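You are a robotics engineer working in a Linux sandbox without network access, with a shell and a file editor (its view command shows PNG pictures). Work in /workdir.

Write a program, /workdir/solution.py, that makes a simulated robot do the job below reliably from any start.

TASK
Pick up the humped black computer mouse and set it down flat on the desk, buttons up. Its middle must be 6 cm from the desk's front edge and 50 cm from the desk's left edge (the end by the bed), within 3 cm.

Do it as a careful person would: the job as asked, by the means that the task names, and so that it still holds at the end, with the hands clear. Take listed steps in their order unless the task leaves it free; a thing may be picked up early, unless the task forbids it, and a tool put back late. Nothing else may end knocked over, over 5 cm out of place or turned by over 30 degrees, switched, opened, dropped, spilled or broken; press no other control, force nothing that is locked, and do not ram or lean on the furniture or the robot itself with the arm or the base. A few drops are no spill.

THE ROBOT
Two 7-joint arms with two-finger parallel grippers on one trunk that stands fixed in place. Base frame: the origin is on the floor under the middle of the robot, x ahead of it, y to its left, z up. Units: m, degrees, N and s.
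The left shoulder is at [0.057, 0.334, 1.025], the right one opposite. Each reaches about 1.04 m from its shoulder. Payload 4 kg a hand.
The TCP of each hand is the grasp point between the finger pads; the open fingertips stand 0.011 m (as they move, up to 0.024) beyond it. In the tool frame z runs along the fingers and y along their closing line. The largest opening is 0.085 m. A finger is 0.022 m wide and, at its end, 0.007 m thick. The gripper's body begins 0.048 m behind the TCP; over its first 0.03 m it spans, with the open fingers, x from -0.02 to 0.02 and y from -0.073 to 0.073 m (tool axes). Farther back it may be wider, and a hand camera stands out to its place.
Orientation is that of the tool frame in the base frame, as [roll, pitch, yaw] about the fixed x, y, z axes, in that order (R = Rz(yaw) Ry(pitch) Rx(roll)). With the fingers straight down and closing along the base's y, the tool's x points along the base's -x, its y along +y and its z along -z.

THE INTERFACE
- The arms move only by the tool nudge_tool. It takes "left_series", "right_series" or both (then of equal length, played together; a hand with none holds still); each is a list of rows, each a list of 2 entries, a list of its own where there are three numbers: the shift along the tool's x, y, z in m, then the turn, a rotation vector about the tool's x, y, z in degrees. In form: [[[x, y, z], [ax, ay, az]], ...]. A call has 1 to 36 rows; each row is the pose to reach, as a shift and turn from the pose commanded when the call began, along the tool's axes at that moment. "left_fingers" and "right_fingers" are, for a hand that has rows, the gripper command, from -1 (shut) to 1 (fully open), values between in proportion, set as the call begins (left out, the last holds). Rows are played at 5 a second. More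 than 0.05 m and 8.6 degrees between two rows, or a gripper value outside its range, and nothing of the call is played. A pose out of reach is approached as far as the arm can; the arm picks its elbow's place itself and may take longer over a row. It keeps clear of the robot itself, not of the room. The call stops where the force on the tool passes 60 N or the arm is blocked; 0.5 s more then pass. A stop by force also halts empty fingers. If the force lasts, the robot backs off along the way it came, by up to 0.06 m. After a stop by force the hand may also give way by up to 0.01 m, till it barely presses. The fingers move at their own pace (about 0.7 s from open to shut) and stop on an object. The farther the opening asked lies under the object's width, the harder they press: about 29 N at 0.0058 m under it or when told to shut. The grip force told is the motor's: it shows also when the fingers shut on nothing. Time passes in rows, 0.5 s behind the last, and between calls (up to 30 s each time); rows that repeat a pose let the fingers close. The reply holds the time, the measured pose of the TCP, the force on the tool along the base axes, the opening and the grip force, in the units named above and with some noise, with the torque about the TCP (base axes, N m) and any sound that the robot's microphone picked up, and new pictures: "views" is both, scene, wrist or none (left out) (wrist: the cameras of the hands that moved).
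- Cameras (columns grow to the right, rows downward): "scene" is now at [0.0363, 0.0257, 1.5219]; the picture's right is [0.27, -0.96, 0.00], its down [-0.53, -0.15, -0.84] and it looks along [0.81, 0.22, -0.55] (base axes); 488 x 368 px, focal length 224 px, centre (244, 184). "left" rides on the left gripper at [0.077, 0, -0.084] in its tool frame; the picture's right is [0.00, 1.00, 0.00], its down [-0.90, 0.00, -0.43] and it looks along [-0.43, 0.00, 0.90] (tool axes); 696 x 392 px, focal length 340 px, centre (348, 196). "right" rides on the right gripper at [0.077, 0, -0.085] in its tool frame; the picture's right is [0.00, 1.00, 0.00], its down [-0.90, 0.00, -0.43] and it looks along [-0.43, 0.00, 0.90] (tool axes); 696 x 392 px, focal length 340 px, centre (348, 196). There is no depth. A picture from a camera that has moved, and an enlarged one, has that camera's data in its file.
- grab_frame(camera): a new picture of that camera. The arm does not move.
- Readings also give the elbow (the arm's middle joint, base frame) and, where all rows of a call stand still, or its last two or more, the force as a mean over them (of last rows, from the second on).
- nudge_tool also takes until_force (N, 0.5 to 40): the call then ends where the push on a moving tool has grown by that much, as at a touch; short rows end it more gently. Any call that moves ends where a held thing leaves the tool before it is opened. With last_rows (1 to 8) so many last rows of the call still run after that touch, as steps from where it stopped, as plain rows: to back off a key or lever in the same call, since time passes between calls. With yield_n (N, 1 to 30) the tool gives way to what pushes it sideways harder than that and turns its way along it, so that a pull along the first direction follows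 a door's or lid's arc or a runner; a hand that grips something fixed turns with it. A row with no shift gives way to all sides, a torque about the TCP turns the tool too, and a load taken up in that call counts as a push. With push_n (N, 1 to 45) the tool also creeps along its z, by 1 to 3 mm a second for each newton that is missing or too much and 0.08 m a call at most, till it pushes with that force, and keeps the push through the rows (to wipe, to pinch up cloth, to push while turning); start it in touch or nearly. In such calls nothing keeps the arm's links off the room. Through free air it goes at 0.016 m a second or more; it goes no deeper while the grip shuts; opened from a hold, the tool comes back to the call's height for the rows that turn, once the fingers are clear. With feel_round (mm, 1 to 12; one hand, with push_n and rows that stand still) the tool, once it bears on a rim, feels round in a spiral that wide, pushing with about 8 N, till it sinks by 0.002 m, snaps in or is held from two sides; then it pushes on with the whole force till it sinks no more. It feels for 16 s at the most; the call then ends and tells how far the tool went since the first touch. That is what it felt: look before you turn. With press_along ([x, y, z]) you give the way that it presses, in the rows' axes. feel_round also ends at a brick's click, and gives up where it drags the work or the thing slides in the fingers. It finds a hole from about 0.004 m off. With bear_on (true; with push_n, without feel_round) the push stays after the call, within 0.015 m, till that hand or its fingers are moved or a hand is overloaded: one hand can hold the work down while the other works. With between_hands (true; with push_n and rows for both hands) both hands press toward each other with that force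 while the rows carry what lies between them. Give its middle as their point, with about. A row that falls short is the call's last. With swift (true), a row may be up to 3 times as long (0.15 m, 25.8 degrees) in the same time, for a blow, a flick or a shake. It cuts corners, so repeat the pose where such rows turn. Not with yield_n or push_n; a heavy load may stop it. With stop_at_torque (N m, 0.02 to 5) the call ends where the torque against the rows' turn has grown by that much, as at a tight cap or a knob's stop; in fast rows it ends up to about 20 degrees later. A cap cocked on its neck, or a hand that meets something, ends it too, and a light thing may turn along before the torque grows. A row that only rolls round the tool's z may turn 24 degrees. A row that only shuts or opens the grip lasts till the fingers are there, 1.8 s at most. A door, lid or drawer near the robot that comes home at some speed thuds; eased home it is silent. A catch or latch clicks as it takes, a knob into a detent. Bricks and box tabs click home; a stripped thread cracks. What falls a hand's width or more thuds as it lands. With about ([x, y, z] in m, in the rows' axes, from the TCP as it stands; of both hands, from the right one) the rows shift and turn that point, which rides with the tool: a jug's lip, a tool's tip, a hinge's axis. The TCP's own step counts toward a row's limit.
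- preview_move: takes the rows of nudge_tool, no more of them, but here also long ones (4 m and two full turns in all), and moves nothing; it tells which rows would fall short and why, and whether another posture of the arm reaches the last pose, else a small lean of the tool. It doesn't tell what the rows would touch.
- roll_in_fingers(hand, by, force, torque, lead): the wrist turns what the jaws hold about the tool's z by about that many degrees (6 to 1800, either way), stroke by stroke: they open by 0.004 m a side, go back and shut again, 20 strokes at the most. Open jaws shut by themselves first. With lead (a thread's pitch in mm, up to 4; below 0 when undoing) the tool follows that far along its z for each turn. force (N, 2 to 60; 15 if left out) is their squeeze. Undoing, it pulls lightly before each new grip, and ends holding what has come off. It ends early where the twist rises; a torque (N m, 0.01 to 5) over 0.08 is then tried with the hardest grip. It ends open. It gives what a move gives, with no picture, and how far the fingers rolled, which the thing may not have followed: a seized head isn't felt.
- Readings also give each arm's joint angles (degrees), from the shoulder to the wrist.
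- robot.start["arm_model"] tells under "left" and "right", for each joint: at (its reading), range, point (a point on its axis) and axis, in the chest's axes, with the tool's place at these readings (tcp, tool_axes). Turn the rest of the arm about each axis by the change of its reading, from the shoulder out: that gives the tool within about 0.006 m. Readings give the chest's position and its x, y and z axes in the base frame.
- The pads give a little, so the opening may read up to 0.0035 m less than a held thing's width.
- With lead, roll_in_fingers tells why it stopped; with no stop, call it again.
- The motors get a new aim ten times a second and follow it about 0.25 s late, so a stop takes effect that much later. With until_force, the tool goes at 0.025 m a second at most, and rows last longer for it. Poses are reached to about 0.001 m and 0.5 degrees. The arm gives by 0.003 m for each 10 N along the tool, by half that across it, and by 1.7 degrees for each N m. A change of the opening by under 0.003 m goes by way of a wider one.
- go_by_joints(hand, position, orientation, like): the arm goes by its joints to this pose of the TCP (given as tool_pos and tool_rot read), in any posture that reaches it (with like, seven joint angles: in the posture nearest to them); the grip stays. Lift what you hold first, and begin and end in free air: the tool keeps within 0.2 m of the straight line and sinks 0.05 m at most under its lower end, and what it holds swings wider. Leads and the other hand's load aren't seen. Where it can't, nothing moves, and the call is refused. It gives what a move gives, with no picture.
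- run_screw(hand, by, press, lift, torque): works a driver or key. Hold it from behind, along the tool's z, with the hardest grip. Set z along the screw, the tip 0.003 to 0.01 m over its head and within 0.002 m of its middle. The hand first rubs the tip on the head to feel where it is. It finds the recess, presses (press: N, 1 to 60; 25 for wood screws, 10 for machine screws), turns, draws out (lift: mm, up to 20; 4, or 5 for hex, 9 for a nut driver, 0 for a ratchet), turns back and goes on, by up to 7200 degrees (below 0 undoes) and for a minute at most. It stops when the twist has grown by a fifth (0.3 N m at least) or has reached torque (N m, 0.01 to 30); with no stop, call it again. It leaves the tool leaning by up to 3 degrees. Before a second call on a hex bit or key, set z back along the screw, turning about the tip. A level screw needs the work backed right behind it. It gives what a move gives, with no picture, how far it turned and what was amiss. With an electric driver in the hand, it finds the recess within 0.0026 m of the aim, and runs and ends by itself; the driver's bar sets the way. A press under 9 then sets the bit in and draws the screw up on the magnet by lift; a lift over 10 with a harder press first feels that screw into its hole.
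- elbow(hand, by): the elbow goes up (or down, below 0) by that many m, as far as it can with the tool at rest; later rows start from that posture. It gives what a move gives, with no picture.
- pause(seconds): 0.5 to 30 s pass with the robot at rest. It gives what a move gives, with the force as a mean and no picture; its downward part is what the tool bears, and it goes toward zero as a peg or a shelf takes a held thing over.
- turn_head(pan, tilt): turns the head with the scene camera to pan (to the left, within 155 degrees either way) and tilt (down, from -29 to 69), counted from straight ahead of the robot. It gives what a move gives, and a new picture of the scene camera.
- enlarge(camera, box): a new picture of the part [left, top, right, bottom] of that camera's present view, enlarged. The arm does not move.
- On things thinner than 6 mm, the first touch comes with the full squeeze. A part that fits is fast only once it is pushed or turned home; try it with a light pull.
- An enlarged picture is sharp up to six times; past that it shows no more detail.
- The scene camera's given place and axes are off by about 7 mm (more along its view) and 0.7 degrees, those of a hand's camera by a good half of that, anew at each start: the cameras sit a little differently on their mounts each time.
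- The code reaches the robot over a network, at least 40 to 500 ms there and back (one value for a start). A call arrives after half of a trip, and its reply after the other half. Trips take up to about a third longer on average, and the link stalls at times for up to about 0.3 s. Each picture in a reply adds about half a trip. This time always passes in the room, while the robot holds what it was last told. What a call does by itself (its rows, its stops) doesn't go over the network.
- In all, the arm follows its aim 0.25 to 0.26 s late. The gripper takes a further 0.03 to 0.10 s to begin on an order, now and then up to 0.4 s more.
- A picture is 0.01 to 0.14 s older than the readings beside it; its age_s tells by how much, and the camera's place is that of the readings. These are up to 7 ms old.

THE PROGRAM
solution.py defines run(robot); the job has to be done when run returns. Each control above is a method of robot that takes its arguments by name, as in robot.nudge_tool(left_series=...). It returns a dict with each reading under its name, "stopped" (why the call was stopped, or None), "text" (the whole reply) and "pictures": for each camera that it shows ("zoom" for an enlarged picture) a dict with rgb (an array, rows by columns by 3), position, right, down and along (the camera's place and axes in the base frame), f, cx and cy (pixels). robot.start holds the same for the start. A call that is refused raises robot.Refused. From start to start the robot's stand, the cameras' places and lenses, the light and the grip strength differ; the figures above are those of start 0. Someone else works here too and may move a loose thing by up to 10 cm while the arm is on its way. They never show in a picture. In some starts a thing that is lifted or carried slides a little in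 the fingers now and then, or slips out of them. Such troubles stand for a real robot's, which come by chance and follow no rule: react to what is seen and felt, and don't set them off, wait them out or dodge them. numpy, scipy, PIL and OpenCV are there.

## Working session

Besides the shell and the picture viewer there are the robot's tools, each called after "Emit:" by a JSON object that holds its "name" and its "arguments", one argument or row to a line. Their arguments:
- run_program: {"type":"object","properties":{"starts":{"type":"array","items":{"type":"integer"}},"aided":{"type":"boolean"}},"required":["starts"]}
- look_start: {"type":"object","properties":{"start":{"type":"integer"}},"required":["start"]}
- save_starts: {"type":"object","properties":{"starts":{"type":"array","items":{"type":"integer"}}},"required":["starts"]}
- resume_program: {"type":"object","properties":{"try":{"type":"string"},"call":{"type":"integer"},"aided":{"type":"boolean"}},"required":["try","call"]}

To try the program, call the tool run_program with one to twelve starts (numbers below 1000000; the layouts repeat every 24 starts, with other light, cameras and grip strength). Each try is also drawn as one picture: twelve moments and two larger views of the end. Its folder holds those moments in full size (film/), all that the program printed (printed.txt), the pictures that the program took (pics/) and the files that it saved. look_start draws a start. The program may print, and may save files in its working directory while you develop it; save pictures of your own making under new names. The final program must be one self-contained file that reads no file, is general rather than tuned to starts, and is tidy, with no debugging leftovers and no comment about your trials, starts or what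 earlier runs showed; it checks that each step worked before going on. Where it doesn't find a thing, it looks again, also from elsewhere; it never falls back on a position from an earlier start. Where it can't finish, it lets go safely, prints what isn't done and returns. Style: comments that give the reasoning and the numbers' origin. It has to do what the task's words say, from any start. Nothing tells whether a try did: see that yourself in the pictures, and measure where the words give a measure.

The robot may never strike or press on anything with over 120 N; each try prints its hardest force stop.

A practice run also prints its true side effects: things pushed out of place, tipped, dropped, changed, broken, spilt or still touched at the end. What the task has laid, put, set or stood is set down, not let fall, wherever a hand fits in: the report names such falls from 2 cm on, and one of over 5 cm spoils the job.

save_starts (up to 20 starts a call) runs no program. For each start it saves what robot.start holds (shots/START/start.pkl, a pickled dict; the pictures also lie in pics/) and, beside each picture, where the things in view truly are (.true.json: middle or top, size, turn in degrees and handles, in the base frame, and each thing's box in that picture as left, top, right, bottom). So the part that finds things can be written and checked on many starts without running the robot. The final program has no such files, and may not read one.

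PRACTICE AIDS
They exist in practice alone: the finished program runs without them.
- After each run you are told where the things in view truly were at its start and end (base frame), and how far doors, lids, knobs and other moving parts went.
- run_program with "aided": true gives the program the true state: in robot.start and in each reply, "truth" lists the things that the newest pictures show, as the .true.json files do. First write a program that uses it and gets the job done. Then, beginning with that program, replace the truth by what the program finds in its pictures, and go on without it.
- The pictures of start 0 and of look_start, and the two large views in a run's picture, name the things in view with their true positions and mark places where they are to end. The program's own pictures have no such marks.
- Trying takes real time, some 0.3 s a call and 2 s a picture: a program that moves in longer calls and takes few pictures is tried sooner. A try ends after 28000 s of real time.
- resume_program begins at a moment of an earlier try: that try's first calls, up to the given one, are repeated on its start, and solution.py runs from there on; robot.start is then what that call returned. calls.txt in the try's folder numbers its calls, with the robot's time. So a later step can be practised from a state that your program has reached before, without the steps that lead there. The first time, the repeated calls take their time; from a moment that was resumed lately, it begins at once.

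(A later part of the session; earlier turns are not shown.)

Emit:
{"name": "run_program", "arguments": {
  "starts": [1,3,4,5,6,7,8,9,10,11,12,13],
  "aided": true
}}

```text
start 1: the program ran to its end; ended at 32 s after 14 calls; force stops 0; side effects: none; picture: runs/006_start1/film.png
truly, at the start (base frame, m): mouse middle [0.775, 0.08, 0.778], turned -90.0 degrees; desk top [0.85, -0.2, 0.76], turned -90.0 degrees; mouse button middle [0.749, 0.068, 0.79], slid to -0.0 (shut 0.0, open 0.002); 27 mm gear middle [0.8, -0.279, 0.764], turned 132.0 degrees; connector pin middle [0.803, -0.217, 0.763], turned 10.0 degrees; connector pin middle [0.793, -0.314, 0.763], turned 10.0 degrees; connector pin middle [0.812, -0.322, 0.763], turned 10.0 degrees; model truck front left wheel middle [0.859, -0.184, 0.81], turned to -0.0 degrees (shut 0.0, open 360.0); 22 mm gear middle [0.826, -0.302, 0.764], turned 123.0 degrees
truly, at the end (base frame, m): mouse middle [0.792, -0.1, 0.778], turned -98.0 degrees; desk top [0.85, -0.2, 0.76], turned -90.0 degrees; mouse button middle [0.764, -0.108, 0.79], slid to -0.0 (shut 0.0, open 0.002); model truck front left wheel middle [0.859, -0.184, 0.81], turned to -0.0 degrees (shut 0.0, open 360.0); connector pin middle [0.803, -0.217, 0.763], turned 10.0 degrees; memory stick middle [0.85, 0.023, 0.765], turned -12.0 degrees; connector pin middle [0.833, -0.239, 0.763], turned 107.0 degrees; 27 mm gear middle [0.8, -0.279, 0.764], turned 132.0 degrees; connector pin middle [0.926, -0.146, 0.763], turned 125.0 degrees; connector pin middle [0.793, -0.314, 0.763], turned 10.0 degrees; 22 mm gear middle [0.826, -0.302, 0.764], turned 123.0 degrees; 32 mm gear middle [0.873, -0.271, 0.764], turned 121.0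 degrees; 27 mm gear middle [0.939, -0.178, 0.764], turned -98.0 degrees; connector pin middle [0.812, -0.322, 0.763], turned 10.0 degrees; 20 mm holed beam middle [0.866, -0.304, 0.764], turned 164.0 degrees; model truck front right wheel middle [0.997, -0.127, 0.81], turned to -0.0 degrees (shut 0.0, open 360.0)
truly, parts that move: mouse button slides from 0 (shut) to 2 (open) mm: -0 at the start, -0 to -0 on the way, -0 at the end; model truck front left wheel turns from 0 (shut) to 360 (open) degrees: -0 at the start, -0 to -0 on the way, -0 at the end; model truck front right wheel turns from 0 (shut) to 360 (open) degrees: -0 at the start, -0 to -0 on the way, -0 at the end; computer power button slides from 0 (shut) to 3 (open) mm: -0 at the start, -0 to -0 on the way, -0 at the end
lookA 5.6 [0.6005, 0.3, 1.0203] [179.6, -44.6, -0.1] F [0.2, -0.4, -0.9] w 0.0852 0.1 None [([0.775, 0.08, 0.778], -90.0, 0)] []
lookB 7.7 [0.5996, 0.1188, 1.0185] [-179.6, -45.0, -0.6] F [-0.5, -0.1, 0.2] w 0.0852 0.0 None [([0.775, 0.08, 0.778], -90.0, 0)] []
hover 9.8 [0.7061, 0.0799, 0.8791] [179.9, -45.0, 0.4] F [0.3, -0.2, 1.2] w 0.0852 0.1 None [([0.775, 0.08, 0.778], -90.0, 0)] []
near 11.8 [0.7609, 0.0803, 0.817] [-179.8, -45.4, -0.2] F [0.0, -0.6, -0.4] w 0.0852 0.0 None [([0.775, 0.08, 0.778], -90.0, 0)] []
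near2 13.3 [0.7746, 0.0802, 0.7936] [180.0, -44.9, -0.1] F [0.4, 0.8, -0.5] w 0.0852 0.1 None [([0.775, 0.08, 0.778], -90.0, 0)] []
touch 16.0 [0.7746, 0.0805, 0.7755] [180.0, -44.9, -0.1] F [0.0, -0.2, 0.3] w 0.0852 0.5 stopped in row 9 (left hand): the force on the tool changed by as much as was asked; the commanded pose now lies on the row's line, as far along as the tool got [([0.775, 0.08, 0.778], -90.0, 0)] []
up 17.3 [0.7749, 0.0797, 0.7829] [-180.0, -45.0, 0.3] F [-0.6, 0.4, -0.2] w 0.0852 0.0 None [([0.775, 0.08, 0.778], -90.0, 0)] []
shut 19.2 [0.7748, 0.0798, 0.7828] [179.9, -45.0, 0.4] F [-0.5, 0.7, -0.1] w 0.0659 33.8 None [([0.775, 0.08, 0.778], -90.0, 0)] []
lift 21.2 [0.7745, 0.0804, 0.8174] [179.9, -44.9, -0.1] F [-0.3, 0.5, -0.9] w 0.0659 33.5 None [([0.775, 0.08, 0.813], -90.0, 0)] []
carry 24.2 [0.7892, -0.1005, 0.8173] [-179.6, -45.3, -8.1] F [-0.1, 0.4, -0.6] w 0.0659 33.6 None [([0.79, -0.1, 0.813], -98.0, 1)] []
down 28.0 [0.7911, -0.1, 0.7826] [179.8, -44.8, -7.9] F [-0.4, 0.8, -0.1] w 0.0659 34.4 stopped in row 15 (left hand): the force on the tool changed by as much as was asked; the commanded pose now lies on the row's line, as far along as the tool got [([0.792, -0.1, 0.778], -98.0, 0)] []
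open 29.3 [0.7911, -0.1, 0.7827] [179.8, -44.8, -8.0] F [0.0, -0.2, 0.4] w 0.0851 0.1 None [([0.792, -0.1, 0.778], -98.0, 0)] []
away 31.8 [0.7206, -0.1001, 0.8831] [179.7, -44.8, -7.9] F [0.3, -0.1, -0.7] w 0.0851 0.0 None [([0.792, -0.1, 0.778], -98.0, 0)] []

start 3: the program ran to its end; ended at 31 s after 14 calls; force stops 0; side effects: none; picture: runs/006_start3/film.png
truly, at the start (base frame, m): mouse middle [0.825, 0.13, 0.778], turned -90.0 degrees; desk top [0.9, -0.15, 0.76], turned -90.0 degrees; mouse button middle [0.799, 0.118, 0.79], slid to -0.0 (shut 0.0, open 0.002); connector pin middle [0.843, -0.264, 0.763], turned 10.0 degrees; 27 mm gear middle [0.85, -0.229, 0.764], turned 132.0 degrees; connector pin middle [0.853, -0.167, 0.763], turned 10.0 degrees; connector pin middle [0.862, -0.272, 0.763], turned 10.0 degrees
truly, at the end (base frame, m): mouse middle [0.84, -0.051, 0.778], turned -99.0 degrees; desk top [0.9, -0.15, 0.76], turned -90.0 degrees; mouse button middle [0.813, -0.059, 0.79], slid to -0.0 (shut 0.0, open 0.002); model truck front left wheel middle [0.909, -0.134, 0.81], turned to -0.0 degrees (shut 0.0, open 360.0); connector pin middle [0.853, -0.167, 0.763], turned 10.0 degrees; memory stick middle [0.9, 0.073, 0.765], turned -12.0 degrees; connector pin middle [0.883, -0.189, 0.763], turned 107.0 degrees; 27 mm gear middle [0.85, -0.229, 0.764], turned 132.0 degrees; connector pin middle [0.976, -0.096, 0.763], turned 125.0 degrees; connector pin middle [0.843, -0.264, 0.763], turned 10.0 degrees; 22 mm gear middle [0.876, -0.252, 0.764], turned 123.0 degrees; 32 mm gear middle [0.923, -0.221, 0.764], turned 121.0 degrees; 27 mm gear middle [0.989, -0.128, 0.764], turned -98.0 degrees; connector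 pin middle [0.862, -0.272, 0.763], turned 10.0 degrees; 20 mm holed beam middle [0.916, -0.254, 0.764], turned 164.0 degrees; model truck front right wheel middle [1.048, -0.077, 0.81], turned to -0.0 degrees (shut 0.0, open 360.0)
truly, parts that move: mouse button slides from 0 (shut) to 2 (open) mm: -0 at the start, -0 to -0 on the way, -0 at the end; model truck front left wheel turns from 0 (shut) to 360 (open) degrees: -0 at the start, -0 to -0 on the way, -0 at the end; model truck front right wheel turns from 0 (shut) to 360 (open) degrees: -0 at the start, -0 to -0 on the way, -0 at the end; computer power button slides from 0 (shut) to 3 (open) mm: -0 at the start, -0 to -0 on the way, -0 at the end
lookA 5.0 [0.6001, 0.2998, 1.0189] [-179.8, -44.8, -0.5] F [-0.5, -1.1, 0.0] w 0.0852 0.0 None [([0.825, 0.13, 0.778], -90.0, 0)] []
lookB 7.2 [0.6001, 0.1204, 1.0206] [180.0, -44.8, 0.0] F [0.0, 0.0, 1.2] w 0.0852 0.0 None [([0.825, 0.13, 0.778], -90.0, 0)] []
hover 9.6 [0.755, 0.1306, 0.8778] [179.6, -45.1, 0.4] F [-0.1, -0.1, 0.1] w 0.0852 0.0 None [([0.825, 0.13, 0.778], -90.0, 0)] []
near 11.7 [0.8103, 0.1308, 0.8175] [-179.7, -45.1, -0.1] F [-0.9, -0.2, 0.0] w 0.0852 0.1 None [([0.825, 0.13, 0.778], -90.0, 0)] []
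near2 13.1 [0.8252, 0.1297, 0.7929] [-179.6, -45.1, -0.1] F [0.8, 0.5, 0.6] w 0.0852 0.1 None [([0.825, 0.13, 0.778], -90.0, 0)] []
touch 15.8 [0.8254, 0.1289, 0.7752] [179.9, -45.3, -0.3] F [-0.2, 0.2, -0.3] w 0.0852 0.3 stopped in row 9 (left hand): the force on the tool changed by as much as was asked; the commanded pose now lies on the row's line, as far along as the tool got [([0.825, 0.13, 0.778], -90.0, 0)] []
up 17.0 [0.8254, 0.1289, 0.7827] [179.7, -44.7, 0.3] F [0.4, -0.8, -0.2] w 0.0852 0.1 None [([0.825, 0.13, 0.778], -90.0, 0)] []
shut 18.9 [0.8254, 0.1291, 0.7828] [179.7, -44.6, 0.3] F [0.4, 0.1, -0.3] w 0.0659 42.2 None [([0.825, 0.129, 0.778], -90.0, 0)] []
lift 20.7 [0.8255, 0.1292, 0.8183] [179.8, -45.1, 0.2] F [-0.1, -0.9, -0.2] w 0.0659 42.5 None [([0.825, 0.129, 0.814], -90.0, 1)] []
carry 23.5 [0.8398, -0.0492, 0.8169] [-179.7, -44.7, -8.2] F [0.0, 0.1, -1.1] w 0.0659 42.5 None [([0.839, -0.049, 0.812], -99.0, 1)] []
down 27.0 [0.841, -0.051, 0.7827] [-180.0, -45.0, -8.0] F [0.8, 0.1, -0.4] w 0.0659 42.5 stopped in row 14 (left hand): the force on the tool changed by as much as was asked; the commanded pose now lies on the row's line, as far along as the tool got [([0.841, -0.051, 0.778], -99.0, 0)] []
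open 28.4 [0.8411, -0.0503, 0.7831] [-180.0, -45.0, -8.0] F [0.1, 0.2, 0.1] w 0.085 0.0 None [([0.84, -0.051, 0.778], -99.0, 0)] []
away 30.9 [0.7708, -0.0511, 0.8829] [179.9, -45.0, -8.0] F [-0.2, -0.8, -0.6] w 0.085 0.1 None [([0.84, -0.051, 0.778], -99.0, 0)] []

start 4: the program ran to its end; ended at 45 s after 24 calls; force stops 0; side effects: none; picture: runs/006_start4/film.png
truly, at the start (base frame, m): mouse middle [0.775, 0.08, 0.778], turned -90.0 degrees; desk top [0.85, -0.2, 0.76], turned -90.0 degrees; connector pin middle [0.803, -0.217, 0.763], turned 10.0 degrees; 27 mm gear middle [0.8, -0.279, 0.764], turned 132.0 degrees; mouse button middle [0.749, 0.068, 0.79], slid to -0.0 (shut 0.0, open 0.002); connector pin middle [0.793, -0.314, 0.763], turned 10.0 degrees; model truck front left wheel middle [0.859, -0.184, 0.81], turned to -0.0 degrees (shut 0.0, open 360.0); connector pin middle [0.812, -0.322, 0.763], turned 10.0 degrees; connector pin middle [0.833, -0.239, 0.763], turned 107.0 degrees; 22 mm gear middle [0.826, -0.302, 0.764], turned 123.0 degrees
truly, at the end (base frame, m): mouse middle [0.79, -0.099, 0.778], turned -98.0 degrees; desk top [0.85, -0.2, 0.76], turned -90.0 degrees; mouse button middle [0.763, -0.107, 0.79], slid to -0.0 (shut 0.0, open 0.002); model truck front left wheel middle [0.859, -0.184, 0.81], turned to -0.0 degrees (shut 0.0, open 360.0); connector pin middle [0.803, -0.217, 0.763], turned 10.0 degrees; connector pin middle [0.833, -0.239, 0.763], turned 107.0 degrees; memory stick middle [0.854, 0.031, 0.765], turned -24.0 degrees; 27 mm gear middle [0.8, -0.279, 0.764], turned 132.0 degrees; connector pin middle [0.926, -0.146, 0.763], turned 125.0 degrees; connector pin middle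 [0.793, -0.314, 0.763], turned 10.0 degrees; 22 mm gear middle [0.826, -0.302, 0.764], turned 123.0 degrees; 32 mm gear middle [0.873, -0.271, 0.764], turned 121.0 degrees; 27 mm gear middle [0.939, -0.178, 0.764], turned -98.0 degrees; connector pin middle [0.812, -0.322, 0.763], turned 10.0 degrees; 20 mm holed beam middle [0.866, -0.304, 0.764], turned 164.0 degrees; model truck front right wheel middle [0.997, -0.127, 0.81], turned to -0.0 degrees (shut 0.0, open 360.0)
truly, parts that move: mouse button slides from 0 (shut) to 2 (open) mm: -0 at the start, -0 to -0 on the way, -0 at the end; model truck front left wheel turns from 0 (shut) to 360 (open) degrees: -0 at the start, -0 to -0 on the way, -0 at the end; model truck front right wheel turns from 0 (shut) to 360 (open) degrees: -0 at the start, -0 to -0 on the way, -0 at the end; computer power button slides from 0 (shut) to 3 (open) mm: -0 at the start, -0 to -0 on the way, -0 at the end
 0.0661 34.5 None [([0.775, 0.08, 0.778], -90.0, 0)] []
lift 19.4 [0.7742, 0.0803, 0.8181] [179.8, -45.0, 0.1] F [0.2, -0.3, -1.6] w 0.0661 34.7 None [([0.775, 0.08, 0.814], -90.0, 0)] []
carry 22.1 [0.7883, -0.0805, 0.8189] [-179.7, -45.2, -7.3] F [-0.9, -0.2, 1.1] w 0.0 28.3 stopped in row 11 (left hand): the held thing left the tool; the commanded pose is now the measured one [([0.806, -0.083, 0.778], -103.0, 0)] []
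open 23.5 [0.789, -0.0785, 0.8188] [-179.6, -45.2, -7.3] F [0.3, -0.4, 0.1] w 0.0847 0.1 None [([0.806, -0.084, 0.778], -103.0, 0)] []
away 25.7 [0.7194, -0.0785, 0.9194] [-179.6, -45.2, -7.3] F [0.0, 0.0, 0.2] w 0.0847 0.0 None [([0.806, -0.084, 0.778], -103.0, 0)] []
hover 26.9 [0.7369, -0.0677, 0.8775] [-179.9, -44.9, -12.9] F [-0.5, 0.2, -0.1] w 0.0847 0.1 None [([0.806, -0.084, 0.778], -103.0, 0)] []
near 28.8 [0.7923, -0.0815, 0.8177] [-179.9, -44.8, -12.8] F [0.2, -0.4, 0.0] w 0.0847 0.0 None [([0.806, -0.084, 0.778], -103.0, 0)] []
near2 30.0 [0.8057, -0.0831, 0.7935] [-180.0, -45.4, -13.1] F [-0.6, 0.2, 0.5] w 0.0847 0.1 None [([0.806, -0.084, 0.778], -103.0, 0)] []
touch 32.5 [0.8063, -0.085, 0.7759] [179.7, -44.9, -12.9] F [0.3, -0.5, 0.0] w 0.0847 0.0 stopped in row 9 (left hand): the force on the tool changed by as much as was asked; the commanded pose now lies on the row's line, as far along as the tool got [([0.806, -0.084, 0.778], -103.0, 0)] []
up 33.5 [0.8061, -0.0847, 0.7821] [-179.9, -45.2, -13.3] F [-0.3, -0.6, -0.1] w 0.0847 0.0 None [([0.806, -0.084, 0.778], -103.0, 0)] []
shut 35.3 [0.8061, -0.0847, 0.783] [-179.8, -45.2, -13.4] F [-0.9, 0.2, 0.1] w 0.0658 34.5 None [([0.806, -0.085, 0.778], -103.0, 0)] []
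lift 36.9 [0.8059, -0.085, 0.8182] [179.7, -44.9, -12.6] F [-0.9, 0.7, -1.3] w 0.0658 35.0 None [([0.806, -0.085, 0.813], -102.0, 0)] []
carry 38.1 [0.7898, -0.1003, 0.8177] [-179.8, -45.3, -8.2] F [-0.6, 0.2, -1.4] w 0.0658 35.0 None [([0.79, -0.1, 0.813], -98.0, 0)] []
down 41.6 [0.7909, -0.0996, 0.783] [179.9, -44.9, -8.0] F [0.3, 0.3, 0.4] w 0.0658 35.0 stopped in row 14 (left hand): the force on the tool changed by as much as was asked; the commanded pose now lies on the row's line, as far along as the tool got [([0.791, -0.1, 0.778], -98.0, 0)] []
open 42.9 [0.7905, -0.0991, 0.7829] [179.8, -44.9, -7.9] F [0.0, 0.7, -0.6] w 0.0853 0.1 None [([0.79, -0.099, 0.778], -98.0, 0)] []
away 45.1 [0.7208, -0.0999, 0.8836] [179.8, -44.9, -7.9] F [-0.5, -0.3, 0.2] w 0.0853 0.1 None [([0.79, -0.099, 0.778], -98.0, 0)] []

start 5: the program ran to its end; ended at 32 s after 14 calls; force stops 0; side effects: none; picture: runs/006_start5/film.png
truly, at the start (base frame, m): mouse middle [0.825, 0.08, 0.778], turned -90.0 degrees; desk top [0.9, -0.2, 0.76], turned -90.0 degrees; mouse button middle [0.799, 0.068, 0.79], slid to -0.0 (shut 0.0, open 0.002)
truly, at the end (base frame, m): mouse middle [0.841, -0.101, 0.778], turned -98.0 degrees; desk top [0.9, -0.2, 0.76], turned -90.0 degrees; mouse button middle [0.813, -0.109, 0.79], slid to -0.0 (shut 0.0, open 0.002); model truck front left wheel middle [0.909, -0.184, 0.81], turned to -0.0 degrees (shut 0.0, open 360.0); connector pin middle [0.853, -0.217, 0.763], turned 10.0 degrees; memory stick middle [0.9, 0.023, 0.765], turned -12.0 degrees; connector pin middle [0.883, -0.239, 0.763], turned 107.0 degrees; 27 mm gear middle [0.85, -0.279, 0.764], turned 132.0 degrees; connector pin middle [0.976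, -0.146, 0.763], turned 125.0 degrees; connector pin middle [0.843, -0.314, 0.763], turned 10.0 degrees; 22 mm gear middle [0.876, -0.302, 0.764], turned 123.0 degrees; 32 mm gear middle [0.923, -0.271, 0.764], turned 121.0 degrees; 27 mm gear middle [0.989, -0.178, 0.764], turned -98.0 degrees; connector pin middle [0.862, -0.322, 0.763], turned 10.0 degrees; 20 mm holed beam middle [0.916, -0.304, 0.764], turned 164.0 degrees; model truck front right wheel middle [1.047, -0.127, 0.81], turned to -0.0 degrees (shut 0.0, open 360.0)
truly, parts that move: mouse button slides from 0 (shut) to 2 (open) mm: -0 at the start, -0 to -0 on the way, -0 at the end; model truck front left wheel turns from 0 (shut) to 360 (open) degrees: -0 at the start, -0 to -0 on the way, -0 at the end; model truck front right wheel turns from 0 (shut) to 360 (open) degrees: -0 at the start, -0 to -0 on the way, -0 at the end; computer power button slides from 0 (shut) to 3 (open) mm: -0 at the start, -0 to -0 on the way, -0 at the end
lookA 5.5 [0.5994, 0.2995, 1.0194] [179.8, -44.6, -0.2] F [-0.1, 0.6, -0.2] w 0.0852 0.1 None [([0.825, 0.08, 0.778], -90.0, 0)] []
lookB 7.6 [0.6015, 0.1179, 1.0184] [179.8, -45.1, 0.1] F [0.5, 0.1, 0.3] w 0.0852 0.0 None [([0.825, 0.08, 0.778], -90.0, 0)] []
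hover 9.9 [0.7543, 0.0813, 0.8779] [179.8, -45.1, 0.1] F [-0.8, -1.0, 0.1] w 0.0852 0.0 None [([0.825, 0.08, 0.778], -90.0, 0)] []
near 12.0 [0.8113, 0.0819, 0.8196] [-179.8, -45.1, -0.1] F [0.9, -0.4, -1.1] w 0.0852 0.1 None [([0.825, 0.08, 0.778], -90.0, 0)] []
near2 13.5 [0.8246, 0.0795, 0.7942] [-179.7, -45.1, -0.1] F [0.3, -0.6, -1.1] w 0.0852 0.1 None [([0.825, 0.08, 0.778], -90.0, 0)] []
touch 16.1 [0.8247, 0.0801, 0.7756] [-180.0, -45.0, 0.1] F [-0.1, -0.4, -0.2] w 0.0852 0.1 stopped in row 9 (left hand): the force on the tool changed by as much as was asked; the commanded pose now lies on the row's line, as far along as the tool got [([0.825, 0.08, 0.778], -90.0, 0)] []
up 17.5 [0.8246, 0.08, 0.7825] [-180.0, -45.0, 0.2] F [0.6, 0.8, -0.6] w 0.0852 0.0 None [([0.825, 0.08, 0.778], -90.0, 0)] []
shut 19.5 [0.8245, 0.0801, 0.7837] [179.7, -45.0, 0.3] F [0.9, 0.0, 1.8] w 0.066 41.2 None [([0.825, 0.08, 0.778], -90.0, 0)] []
lift 21.4 [0.825, 0.0801, 0.8187] [-179.7, -44.7, -0.6] F [0.1, 0.9, -1.3] w 0.066 41.6 None [([0.826, 0.08, 0.813], -90.0, 1)] []
carry 24.5 [0.8397, -0.1003, 0.8181] [179.9, -45.1, -7.6] F [-0.1, 1.6, -0.4] w 0.066 41.6 None [([0.84, -0.1, 0.812], -98.0, 0)] []
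down 28.3 [0.8398, -0.1007, 0.7836] [179.9, -45.0, -8.2] F [-0.4, 0.6, -0.1] w 0.066 41.2 stopped in row 14 (left hand): the force on the tool changed by as much as was asked; the commanded pose now lies on the row's line, as far along as the tool got [([0.841, -0.101, 0.778], -98.0, 0)] []
open 29.6 [0.8398, -0.1007, 0.7837] [179.9, -45.1, -8.2] F [0.9, -0.4, -0.2] w 0.0852 0.2 None [([0.841, -0.101, 0.778], -98.0, 0)] []
away 32.1 [0.7718, -0.0999, 0.8842] [179.9, -45.1, -8.2] F [-0.1, -0.2, -0.3] w 0.0852 0.1 None [([0.841, -0.101, 0.778], -98.0, 0)] []

start 6: the program ran to its end; ended at 34 s after 14 calls; force stops 0; side effects: none; picture: runs/006_start6/film.png
truly, at the start (base frame, m): mouse middle [0.825, 0.13, 0.778], turned -90.0 degrees; desk top [0.9, -0.15, 0.76], turned -90.0 degrees; connector pin middle [0.843, -0.264, 0.763], turned 10.0 degrees; 27 mm gear middle [0.85, -0.229, 0.764], turned 132.0 degrees; connector pin middle [0.853, -0.167, 0.763], turned 10.0 degrees; connector pin middle [0.862, -0.272, 0.763], turned 10.0 degrees; mouse button middle [0.799, 0.118, 0.79], slid to -0.0 (shut 0.0, open 0.002); 40 mm holed beam middle [0.86, -0.323, 0.764], turned 153.0 degrees; 22 mm gear middle [0.876, -0.252, 0.764], turned 123.0 degrees; 30 mm holed beam middle [0.872, -0.297, 0.764], turned -69.0 degrees; connector pin middle [0.883, -0.189, 0.763], turned 107.0 degrees
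truly, at the end (base frame, m): mouse middle [0.841, -0.05, 0.778], turned -98.0 degrees; desk top [0.9, -0.15, 0.76], turned -90.0 degrees; mouse button middle [0.814, -0.058, 0.79], slid to -0.0 (shut 0.0, open 0.002); model truck front left wheel middle [0.909, -0.134, 0.81], turned to -0.0 degrees (shut 0.0, open 360.0); connector pin middle [0.853, -0.167, 0.763], turned 10.0 degrees; memory stick middle [0.9, 0.073, 0.765], turned -12.0 degrees; connector pin middle [0.883, -0.189, 0.763], turned 107.0 degrees; 27 mm gear middle [0.85, -0.229, 0.764], turned 132.0 degrees; connector pin middle [0.976, -0.096, 0.763], turned 125.0 degrees; connector pin middle [0.843, -0.264, 0.763], turned 10.0 degrees; 22 mm gear middle [0.876, -0.252, 0.764], turned 123.0 degrees; 32 mm gear middle [0.923, -0.221, 0.764], turned 121.0 degrees; 27 mm gear middle [0.989, -0.128, 0.764], turned -98.0 degrees; connector pin middle [0.862, -0.272, 0.763], turned 10.0 degrees; 20 mm holed beam middle [0.916, -0.254, 0.764], turned 164.0 degrees; model truck front right wheel middle [1.048, -0.077, 0.81], turned to -0.0 degrees (shut 0.0, open 360.0)
truly, parts that move: mouse button slides from 0 (shut) to 2 (open) mm: -0 at the start, -0 to -0 on the way, -0 at the end; model truck front left wheel turns from 0 (shut) to 360 (open) degrees: -0 at the start, -0 to -0 on the way, -0 at the end; model truck front right wheel turns from 0 (shut) to 360 (open) degrees: -0 at the start, -0 to -0 on the way, -0 at the end; computer power button slides from 0 (shut) to 3 (open) mm: -0 at the start, -0 to -0 on the way, -0 at the end
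lookA 5.7 [0.5994, 0.2992, 1.0208] [-179.8, -44.8, -0.3] F [0.7, -0.2, 0.4] w 0.0853 0.0 None [([0.825, 0.13, 0.778], -90.0, 0)] []
lookB 7.9 [0.6004, 0.1181, 1.0189] [-179.7, -44.8, -0.4] F [-0.4, -0.5, 0.5] w 0.0853 0.1 None [([0.825, 0.13, 0.778], -90.0, 0)] []
hover 10.3 [0.7548, 0.1345, 0.879] [179.4, -45.3, 0.5] F [-0.8, 0.5, -0.5] w 0.0853 0.0 None [([0.825, 0.13, 0.778], -90.0, 0)] []
near 12.6 [0.811, 0.1279, 0.8166] [-179.5, -44.8, -0.2] F [0.0, -0.7, 0.3] w 0.0853 0.1 None [([0.825, 0.13, 0.778], -90.0, 0)] []
near2 14.2 [0.8254, 0.1322, 0.7922] [179.7, -45.1, 0.3] F [0.0, 0.4, 0.2] w 0.0853 0.0 None [([0.825, 0.13, 0.778], -90.0, 0)] []
touch 17.2 [0.8248, 0.1283, 0.7758] [179.9, -45.1, 0.1] F [-0.1, -0.8, 0.6] w 0.0853 0.0 stopped in row 9 (left hand): the force on the tool changed by as much as was asked; the commanded pose now lies on the row's line, as far along as the tool got [([0.825, 0.13, 0.778], -90.0, 0)] []
up 18.6 [0.8249, 0.1286, 0.7828] [-179.8, -45.0, -0.4] F [0.5, 0.5, 0.1] w 0.0853 0.1 None [([0.825, 0.13, 0.778], -90.0, 0)] []
shut 20.7 [0.8247, 0.1283, 0.7833] [-179.9, -45.0, -0.3] F [0.5, -0.1, 1.9] w 0.0659 36.1 None [([0.825, 0.128, 0.778], -91.0, 0)] []
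lift 22.8 [0.8245, 0.1274, 0.8186] [-179.9, -45.0, 0.1] F [-0.8, 0.5, -1.9] w 0.0659 36.0 None [([0.825, 0.127, 0.813], -90.0, 0)] []
carry 25.8 [0.8393, -0.0491, 0.818] [179.9, -44.7, -8.2] F [0.9, -0.5, -1.6] w 0.0659 35.2 None [([0.84, -0.049, 0.813], -99.0, 0)] []
down 29.6 [0.8404, -0.0497, 0.7833] [-179.9, -45.2, -8.2] F [-0.2, -0.4, 0.7] w 0.0659 35.8 stopped in row 14 (left hand): the force on the tool changed by as much as was asked; the commanded pose now lies on the row's line, as far along as the tool got [([0.841, -0.05, 0.778], -99.0, 0)] []
open 31.2 [0.8405, -0.0494, 0.7833] [180.0, -45.1, -7.9] F [0.3, -1.1, 0.1] w 0.0854 0.1 None [([0.841, -0.05, 0.778], -98.0, 0)] []
away 33.8 [0.7691, -0.0491, 0.883] [-180.0, -45.2, -7.9] F [-0.1, -1.0, -0.1] w 0.0854 0.1 None [([0.841, -0.05, 0.778], -98.0, 0)] []

start 7: the program ran to its end; ended at 30 s after 14 calls; force stops 0; side effects: none; picture: runs/006_start7/film.png
truly, at the start (base frame, m): mouse middle [0.775, 0.08, 0.778], turned -90.0 degrees; desk top [0.85, -0.2, 0.76], turned -90.0 degrees; 27 mm gear middle [0.8, -0.279, 0.764], turned 132.0 degrees; connector pin middle [0.803, -0.217, 0.763], turned 10.0 degrees; connector pin middle [0.793, -0.314, 0.763], turned 10.0 degrees; connector pin middle [0.812, -0.322, 0.763], turned 10.0 degrees; 22 mm gear middle [0.826, -0.302, 0.764], turned 123.0 degrees; connector pin middle [0.833, -0.239, 0.763], turned 107.0 degrees; model truck front left wheel middle [0.859, -0.184, 0.81], turned to -0.0 degrees (shut 0.0, open 360.0); 40 mm holed beam middle [0.81, -0.373, 0.764], turned 153.0 degrees; 30 mm holed beam middle [0.822, -0.347, 0.764], turned -69.0 degrees; 17 mm gear middle [0.852, -0.333, 0.764], turned 10.0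 degrees; 20 mm holed beam middle [0.866, -0.304, 0.764], turned 164.0 degrees; mouse button middle [0.749, 0.068, 0.79], slid to -0.0 (shut 0.0, open 0.002); 32 mm gear middle [0.873, -0.271, 0.764], turned 121.0 degrees; 32 mm gear middle [0.832, -0.41, 0.764], turned -68.0 degrees
truly, at the end (base frame, m): mouse middle [0.79, -0.101, 0.778], turned -98.0 degrees; desk top [0.85, -0.2, 0.76], turned -90.0 degrees; mouse button middle [0.762, -0.109, 0.79], slid to -0.0 (shut 0.0, open 0.002); model truck front left wheel middle [0.859, -0.184, 0.81], turned to -0.0 degrees (shut 0.0, open 360.0); connector pin middle [0.803, -0.217, 0.763], turned 10.0 degrees; connector pin middle [0.833, -0.239, 0.763], turned 107.0 degrees; memory stick middle [0.85, 0.023, 0.765], turned -12.0 degrees; 27 mm gear middle [0.8, -0.279, 0.764], turned 132.0 degrees; connector pin middle [0.926, -0.146, 0.763], turned 125.0 degrees; connector pin middle [0.793, -0.314, 0.763], turned 10.0 degrees; 22 mm gear middle [0.826, -0.302, 0.764], turned 123.0 degrees; 32 mm gear middle [0.873, -0.271, 0.764], turned 121.0 degrees; 27 mm gear middle [0.939, -0.178, 0.764], turned -98.0 degrees; connector pin middle [0.812, -0.322, 0.763], turned 10.0 degrees; 20 mm holed beam middle [0.866, -0.304, 0.764], turned 164.0 degrees; model truck front right wheel middle [0.997, -0.127, 0.81], turned to -0.0 degrees (shut 0.0, open 360.0)
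truly, parts that move: model truck front left wheel turns from 0 (shut) to 360 (open) degrees: -0 at the start, -0 to -0 on the way, -0 at the end; mouse button slides from 0 (shut) to 2 (open) mm: -0 at the start, -0 to -0 on the way, -0 at the end; model truck front right wheel turns from 0 (shut) to 360 (open) degrees: -0 at the start, -0 to -0 on the way, -0 at the end; computer power button slides from 0 (shut) to 3 (open) mm: -0 at the start, -0 to -0 on the way, -0 at the end
lookA 5.7 [0.6012, 0.3004, 1.0177] [-179.9, -44.8, -0.2] F [-0.3, 0.0, 0.3] w 0.0852 0.1 None [([0.775, 0.08, 0.778], -90.0, 0)] []
lookB 7.7 [0.5995, 0.12, 1.0201] [-179.9, -44.8, -0.3] F [-0.2, -0.8, -0.7] w 0.0852 0.1 None [([0.775, 0.08, 0.778], -90.0, 0)] []
hover 9.5 [0.7046, 0.0819, 0.879] [179.9, -45.2, 0.1] F [0.6, 0.6, -0.3] w 0.0852 0.0 None [([0.775, 0.08, 0.778], -90.0, 0)] []
near 11.4 [0.7597, 0.078, 0.8185] [179.9, -45.2, 0.1] F [0.1, -0.3, -0.8] w 0.0852 0.1 None [([0.775, 0.08, 0.778], -90.0, 0)] []
near2 12.6 [0.7749, 0.0795, 0.7936] [179.6, -44.7, 0.3] F [-0.6, -0.4, 0.2] w 0.0852 0.2 None [([0.775, 0.08, 0.778], -90.0, 0)] []
touch 15.1 [0.776, 0.0798, 0.7756] [-180.0, -45.3, 0.0] F [0.1, 0.2, 1.0] w 0.0852 0.1 stopped in row 9 (left hand): the force on the tool changed by as much as was asked; the commanded pose now lies on the row's line, as far along as the tool got [([0.775, 0.08, 0.778], -90.0, 0)] []
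up 16.1 [0.7758, 0.0798, 0.7831] [-179.6, -44.7, -0.3] F [0.5, -0.2, 0.2] w 0.0852 0.0 None [([0.775, 0.08, 0.778], -90.0, 0)] []
shut 17.9 [0.7757, 0.0798, 0.7832] [-179.7, -44.7, -0.2] F [0.0, 1.1, 1.5] w 0.066 25.2 None [([0.775, 0.08, 0.778], -90.0, 0)] []
lift 19.5 [0.7765, 0.0799, 0.8176] [-180.0, -45.0, -0.2] F [-0.6, 0.3, -0.5] w 0.066 24.7 None [([0.776, 0.08, 0.812], -90.0, 0)] []
carry 22.3 [0.7885, -0.0989, 0.8188] [179.9, -45.0, -8.0] F [0.0, 0.6, 0.0] w 0.066 24.6 None [([0.788, -0.099, 0.814], -98.0, 0)] []
down 26.0 [0.7902, -0.1011, 0.7834] [-180.0, -45.0, -8.1] F [0.0, 0.5, 0.3] w 0.066 24.8 stopped in row 15 (left hand): the force on the tool changed by as much as was asked; the commanded pose now lies on the row's line, as far along as the tool got [([0.79, -0.101, 0.778], -98.0, 0)] []
open 27.2 [0.7902, -0.1011, 0.7833] [-180.0, -45.0, -8.1] F [0.4, 0.0, 0.5] w 0.0853 0.0 None [([0.79, -0.101, 0.778], -98.0, 0)] []
away 29.5 [0.7207, -0.1016, 0.8825] [-180.0, -45.0, -8.1] F [0.2, 0.0, -0.4] w 0.0853 0.0 None [([0.79, -0.101, 0.778], -98.0, 0)] []

start 8: the program ran to its end; ended at 30 s after 14 calls; force stops 0; side effects: none; picture: runs/006_start8/film.png
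truly, at the start (base frame, m): mouse middle [0.825, 0.08, 0.778], turned -90.0 degrees; desk top [0.9, -0.2, 0.76], turned -90.0 degrees; mouse button middle [0.799, 0.068, 0.79], slid to -0.0 (shut 0.0, open 0.002)
truly, at the end (base frame, m): mouse middle [0.839, -0.101, 0.778], turned -99.0 degrees; desk top [0.9, -0.2, 0.76], turned -90.0 degrees; mouse button middle [0.812, -0.108, 0.79], slid to -0.0 (shut 0.0, open 0.002); model truck front left wheel middle [0.909, -0.184, 0.81], turned to -0.0 degrees (shut 0.0, open 360.0); connector pin middle [0.853, -0.217, 0.763], turned 10.0 degrees; memory stick middle [0.9, 0.023, 0.765], turned -12.0 degrees; connector pin middle [0.883, -0.239, 0.763], turned 107.0 degrees; 27 mm gear middle [0.85, -0.279, 0.764], turned 132.0 degrees; connector pin middle [0.976, -0.146, 0.763], turned 125.0 degrees; connector pin middle [0.843, -0.314, 0.763], turned 10.0 degrees; 22 mm gear middle [0.876, -0.302, 0.764], turned 123.0 degrees; 32 mm gear middle [0.923, -0.271, 0.764], turned 121.0 degrees; 27 mm gear middle [0.989, -0.178, 0.764], turned -98.0 degrees; connector pin middle [0.862, -0.322, 0.763], turned 10.0 degrees; 20 mm holed beam middle [0.916, -0.304, 0.764], turned 164.0 degrees; model truck front right wheel middle [1.048, -0.127, 0.81], turned to -0.0 degrees (shut 0.0, open 360.0)
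truly, parts that move: mouse button slides from 0 (shut) to 2 (open) mm: -0 at the start, -0 to -0 on the way, -0 at the end; model truck front left wheel turns from 0 (shut) to 360 (open) degrees: -0 at the start, -0 to -0 on the way, -0 at the end; model truck front right wheel turns from 0 (shut) to 360 (open) degrees: -0 at the start, -0 to -0 on the way, -0 at the end; computer power button slides from 0 (shut) to 3 (open) mm: -0 at the start, -0 to -0 on the way, -0 at the end
lookA 5.5 [0.5987, 0.3002, 1.0175] [179.6, -44.8, 0.0] F [0.8, 0.2, 0.7] w 0.0851 0.1 None [([0.825, 0.08, 0.778], -90.0, 0)] []
lookB 7.4 [0.6025, 0.1206, 1.0206] [-179.6, -45.1, 0.0] F [0.5, 0.5, -0.8] w 0.0851 0.0 None [([0.825, 0.08, 0.778], -90.0, 0)] []
hover 9.6 [0.7527, 0.0803, 0.878] [-180.0, -45.0, 0.0] F [-0.4, -0.1, -0.8] w 0.0851 0.0 None [([0.825, 0.08, 0.778], -90.0, 0)] []
near 11.5 [0.8115, 0.0792, 0.8186] [179.9, -45.0, 0.0] F [-0.1, 0.9, 0.2] w 0.0851 0.1 None [([0.825, 0.08, 0.778], -90.0, 0)] []
near2 12.9 [0.8256, 0.08, 0.7935] [-180.0, -45.0, -0.1] F [-0.1, 0.0, 0.3] w 0.0851 0.2 None [([0.825, 0.08, 0.778], -90.0, 0)] []
touch 15.5 [0.825, 0.0792, 0.7755] [-180.0, -45.0, -0.1] F [0.0, -0.2, 0.1] w 0.0851 0.1 stopped in row 9 (left hand): the force on the tool changed by as much as was asked; the commanded pose now lies on the row's line, as far along as the tool got [([0.825, 0.08, 0.778], -90.0, 0)] []
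up 16.6 [0.8247, 0.0793, 0.7827] [179.9, -45.0, -0.1] F [-1.2, -0.7, 0.1] w 0.0851 0.0 None [([0.825, 0.08, 0.778], -90.0, 0)] []
shut 18.5 [0.8248, 0.0788, 0.7835] [179.9, -44.9, 0.4] F [0.0, -0.2, 0.9] w 0.0655 25.7 None [([0.825, 0.079, 0.779], -91.0, 0)] []
lift 20.3 [0.8246, 0.0788, 0.8183] [179.9, -45.0, -0.1] F [0.3, -0.5, -0.8] w 0.0655 25.7 None [([0.825, 0.079, 0.814], -91.0, 0)] []
carry 23.1 [0.8409, -0.0997, 0.8171] [-179.7, -45.2, -8.3] F [-0.3, -0.3, -1.9] w 0.066 25.7 None [([0.841, -0.1, 0.812], -99.0, 2)] []
down 26.8 [0.8391, -0.1007, 0.7827] [179.9, -44.8, -8.0] F [-0.2, -0.1, -0.6] w 0.066 25.4 stopped in row 15 (left hand): the force on the tool changed by as much as was asked; the commanded pose now lies on the row's line, as far along as the tool got [([0.839, -0.101, 0.778], -99.0, 0)] []
open 28.0 [0.84, -0.1001, 0.7822] [180.0, -44.8, -8.0] F [-0.2, 0.2, 0.4] w 0.085 0.1 None [([0.839, -0.101, 0.778], -99.0, 0)] []
away 30.3 [0.7688, -0.0991, 0.8838] [179.9, -44.8, -8.0] F [-0.2, -0.4, -0.2] w 0.085 0.0 None [([0.839, -0.101, 0.778], -99.0, 0)] []

start 9: the program ran to its end; ended at 29 s after 14 calls; force stops 0; side effects: none; picture: runs/006_start9/film.png
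truly, at the start (base frame, m): mouse middle [0.825, 0.13, 0.778], turned -90.0 degrees; desk top [0.9, -0.15, 0.76], turned -90.0 degrees; mouse button middle [0.799, 0.118, 0.79], slid to -0.0 (shut 0.0, open 0.002)
truly, at the end (base frame, m): mouse middle [0.84, -0.05, 0.778], turned -98.0 degrees; desk top [0.9, -0.15, 0.76], turned -90.0 degrees; mouse button middle [0.813, -0.058, 0.79], slid to -0.0 (shut 0.0, open 0.002); model truck front left wheel middle [0.909, -0.134, 0.81], turned to -0.0 degrees (shut 0.0, open 360.0); connector pin middle [0.853, -0.167, 0.763], turned 10.0 degrees; memory stick middle [0.9, 0.073, 0.765], turned -12.0 degrees; connector pin middle [0.883, -0.189, 0.763], turned 107.0 degrees; 27 mm gear middle [0.85, -0.229, 0.764], turned 132.0 degrees; connector pin middle [0.976, -0.096, 0.763], turned 125.0 degrees; connector pin middle [0.843, -0.264, 0.763], turned 10.0 degrees; 22 mm gear middle [0.876, -0.252, 0.764], turned 123.0 degrees; 32 mm gear middle [0.923, -0.221, 0.764], turned 121.0 degrees; 27 mm gear middle [0.989, -0.128, 0.764], turned -98.0 degrees; connector pin middle [0.862, -0.272, 0.763], turned 10.0 degrees; 20 mm holed beam middle [0.916, -0.254, 0.764], turned 164.0 degrees; model truck front right wheel middle [1.048, -0.077, 0.81], turned to -0.0 degrees (shut 0.0, open 360.0)
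truly, parts that move: mouse button slides from 0 (shut) to 2 (open) mm: -0 at the start, -0 to -0 on the way, -0 at the end; model truck front left wheel turns from 0 (shut) to 360 (open) degrees: -0 at the start, -0 to -0 on the way, -0 at the end; model truck front right wheel turns from 0 (shut) to 360 (open) degrees: -0 at the start, -0 to -0 on the way, -0 at the end; computer power button slides from 0 (shut) to 3 (open) mm: -0 at the start, -0 to -0 on the way, -0 at the end
lookA 5.0 [0.6002, 0.3001, 1.019] [179.7, -44.7, 0.2] F [0.5, 0.4, 0.9] w 0.0851 0.1 None [([0.825, 0.13, 0.778], -90.0, 0)] []
lookB 6.8 [0.5996, 0.1186, 1.0184] [-179.6, -45.1, -0.5] F [-0.1, 0.7, -0.4] w 0.0851 0.0 None [([0.825, 0.13, 0.778], -90.0, 0)] []
hover 8.8 [0.7544, 0.1315, 0.8785] [179.8, -44.9, 0.1] F [-0.1, -1.0, -0.9] w 0.0851 0.0 None [([0.825, 0.13, 0.778], -90.0, 0)] []
near 10.7 [0.8098, 0.1302, 0.8175] [179.8, -44.9, 0.0] F [-0.5, -0.6, 0.4] w 0.0851 0.0 None [([0.825, 0.13, 0.778], -90.0, 0)] []
near2 11.9 [0.8249, 0.13, 0.7931] [-179.6, -44.9, 0.1] F [0.2, -0.5, -0.1] w 0.0851 0.1 None [([0.825, 0.13, 0.778], -90.0, 0)] []
touch 14.3 [0.8256, 0.1297, 0.7753] [-179.9, -45.1, -0.2] F [0.4, -0.2, 1.5] w 0.0851 0.3 stopped in row 9 (left hand): the force on the tool changed by as much as was asked; the commanded pose now lies on the row's line, as far along as the tool got [([0.825, 0.13, 0.778], -90.0, 0)] []
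up 15.3 [0.8252, 0.1295, 0.7826] [-179.8, -45.1, -0.3] F [-0.9, 0.3, 0.1] w 0.0851 0.1 None [([0.825, 0.13, 0.778], -90.0, 0)] []
shut 17.1 [0.8251, 0.1296, 0.7831] [179.7, -45.2, 0.1] F [0.3, -0.6, 1.1] w 0.0661 39.2 None [([0.825, 0.13, 0.778], -90.0, 1)] []
lift 18.7 [0.8259, 0.13, 0.8179] [-179.7, -45.2, 0.1] F [0.0, 0.4, -1.3] w 0.0661 39.8 None [([0.826, 0.13, 0.813], -90.0, 0)] []
carry 21.5 [0.8393, -0.0501, 0.8185] [179.9, -44.8, -7.9] F [-0.2, -0.5, -2.3] w 0.0661 39.7 None [([0.839, -0.05, 0.814], -98.0, 1)] []
down 25.1 [0.8403, -0.0497, 0.7828] [179.9, -44.8, -8.0] F [0.1, 0.0, -0.2] w 0.0661 39.2 stopped in row 15 (left hand): the force on the tool changed by as much as was asked; the commanded pose now lies on the row's line, as far along as the tool got [([0.84, -0.05, 0.778], -98.0, 1)] []
open 26.3 [0.8403, -0.0497, 0.7828] [179.9, -44.8, -7.9] F [0.6, 0.0, 0.9] w 0.085 0.0 None [([0.84, -0.05, 0.778], -98.0, 0)] []
away 28.6 [0.7697, -0.05, 0.8834] [179.9, -44.9, -7.9] F [-0.5, 0.1, -0.3] w 0.085 0.2 None [([0.84, -0.05, 0.778], -98.0, 0)] []

start 10: the program ran to its end; ended at 35 s after 14 calls; force stops 0; side effects: none; picture: runs/006_start10/film.png
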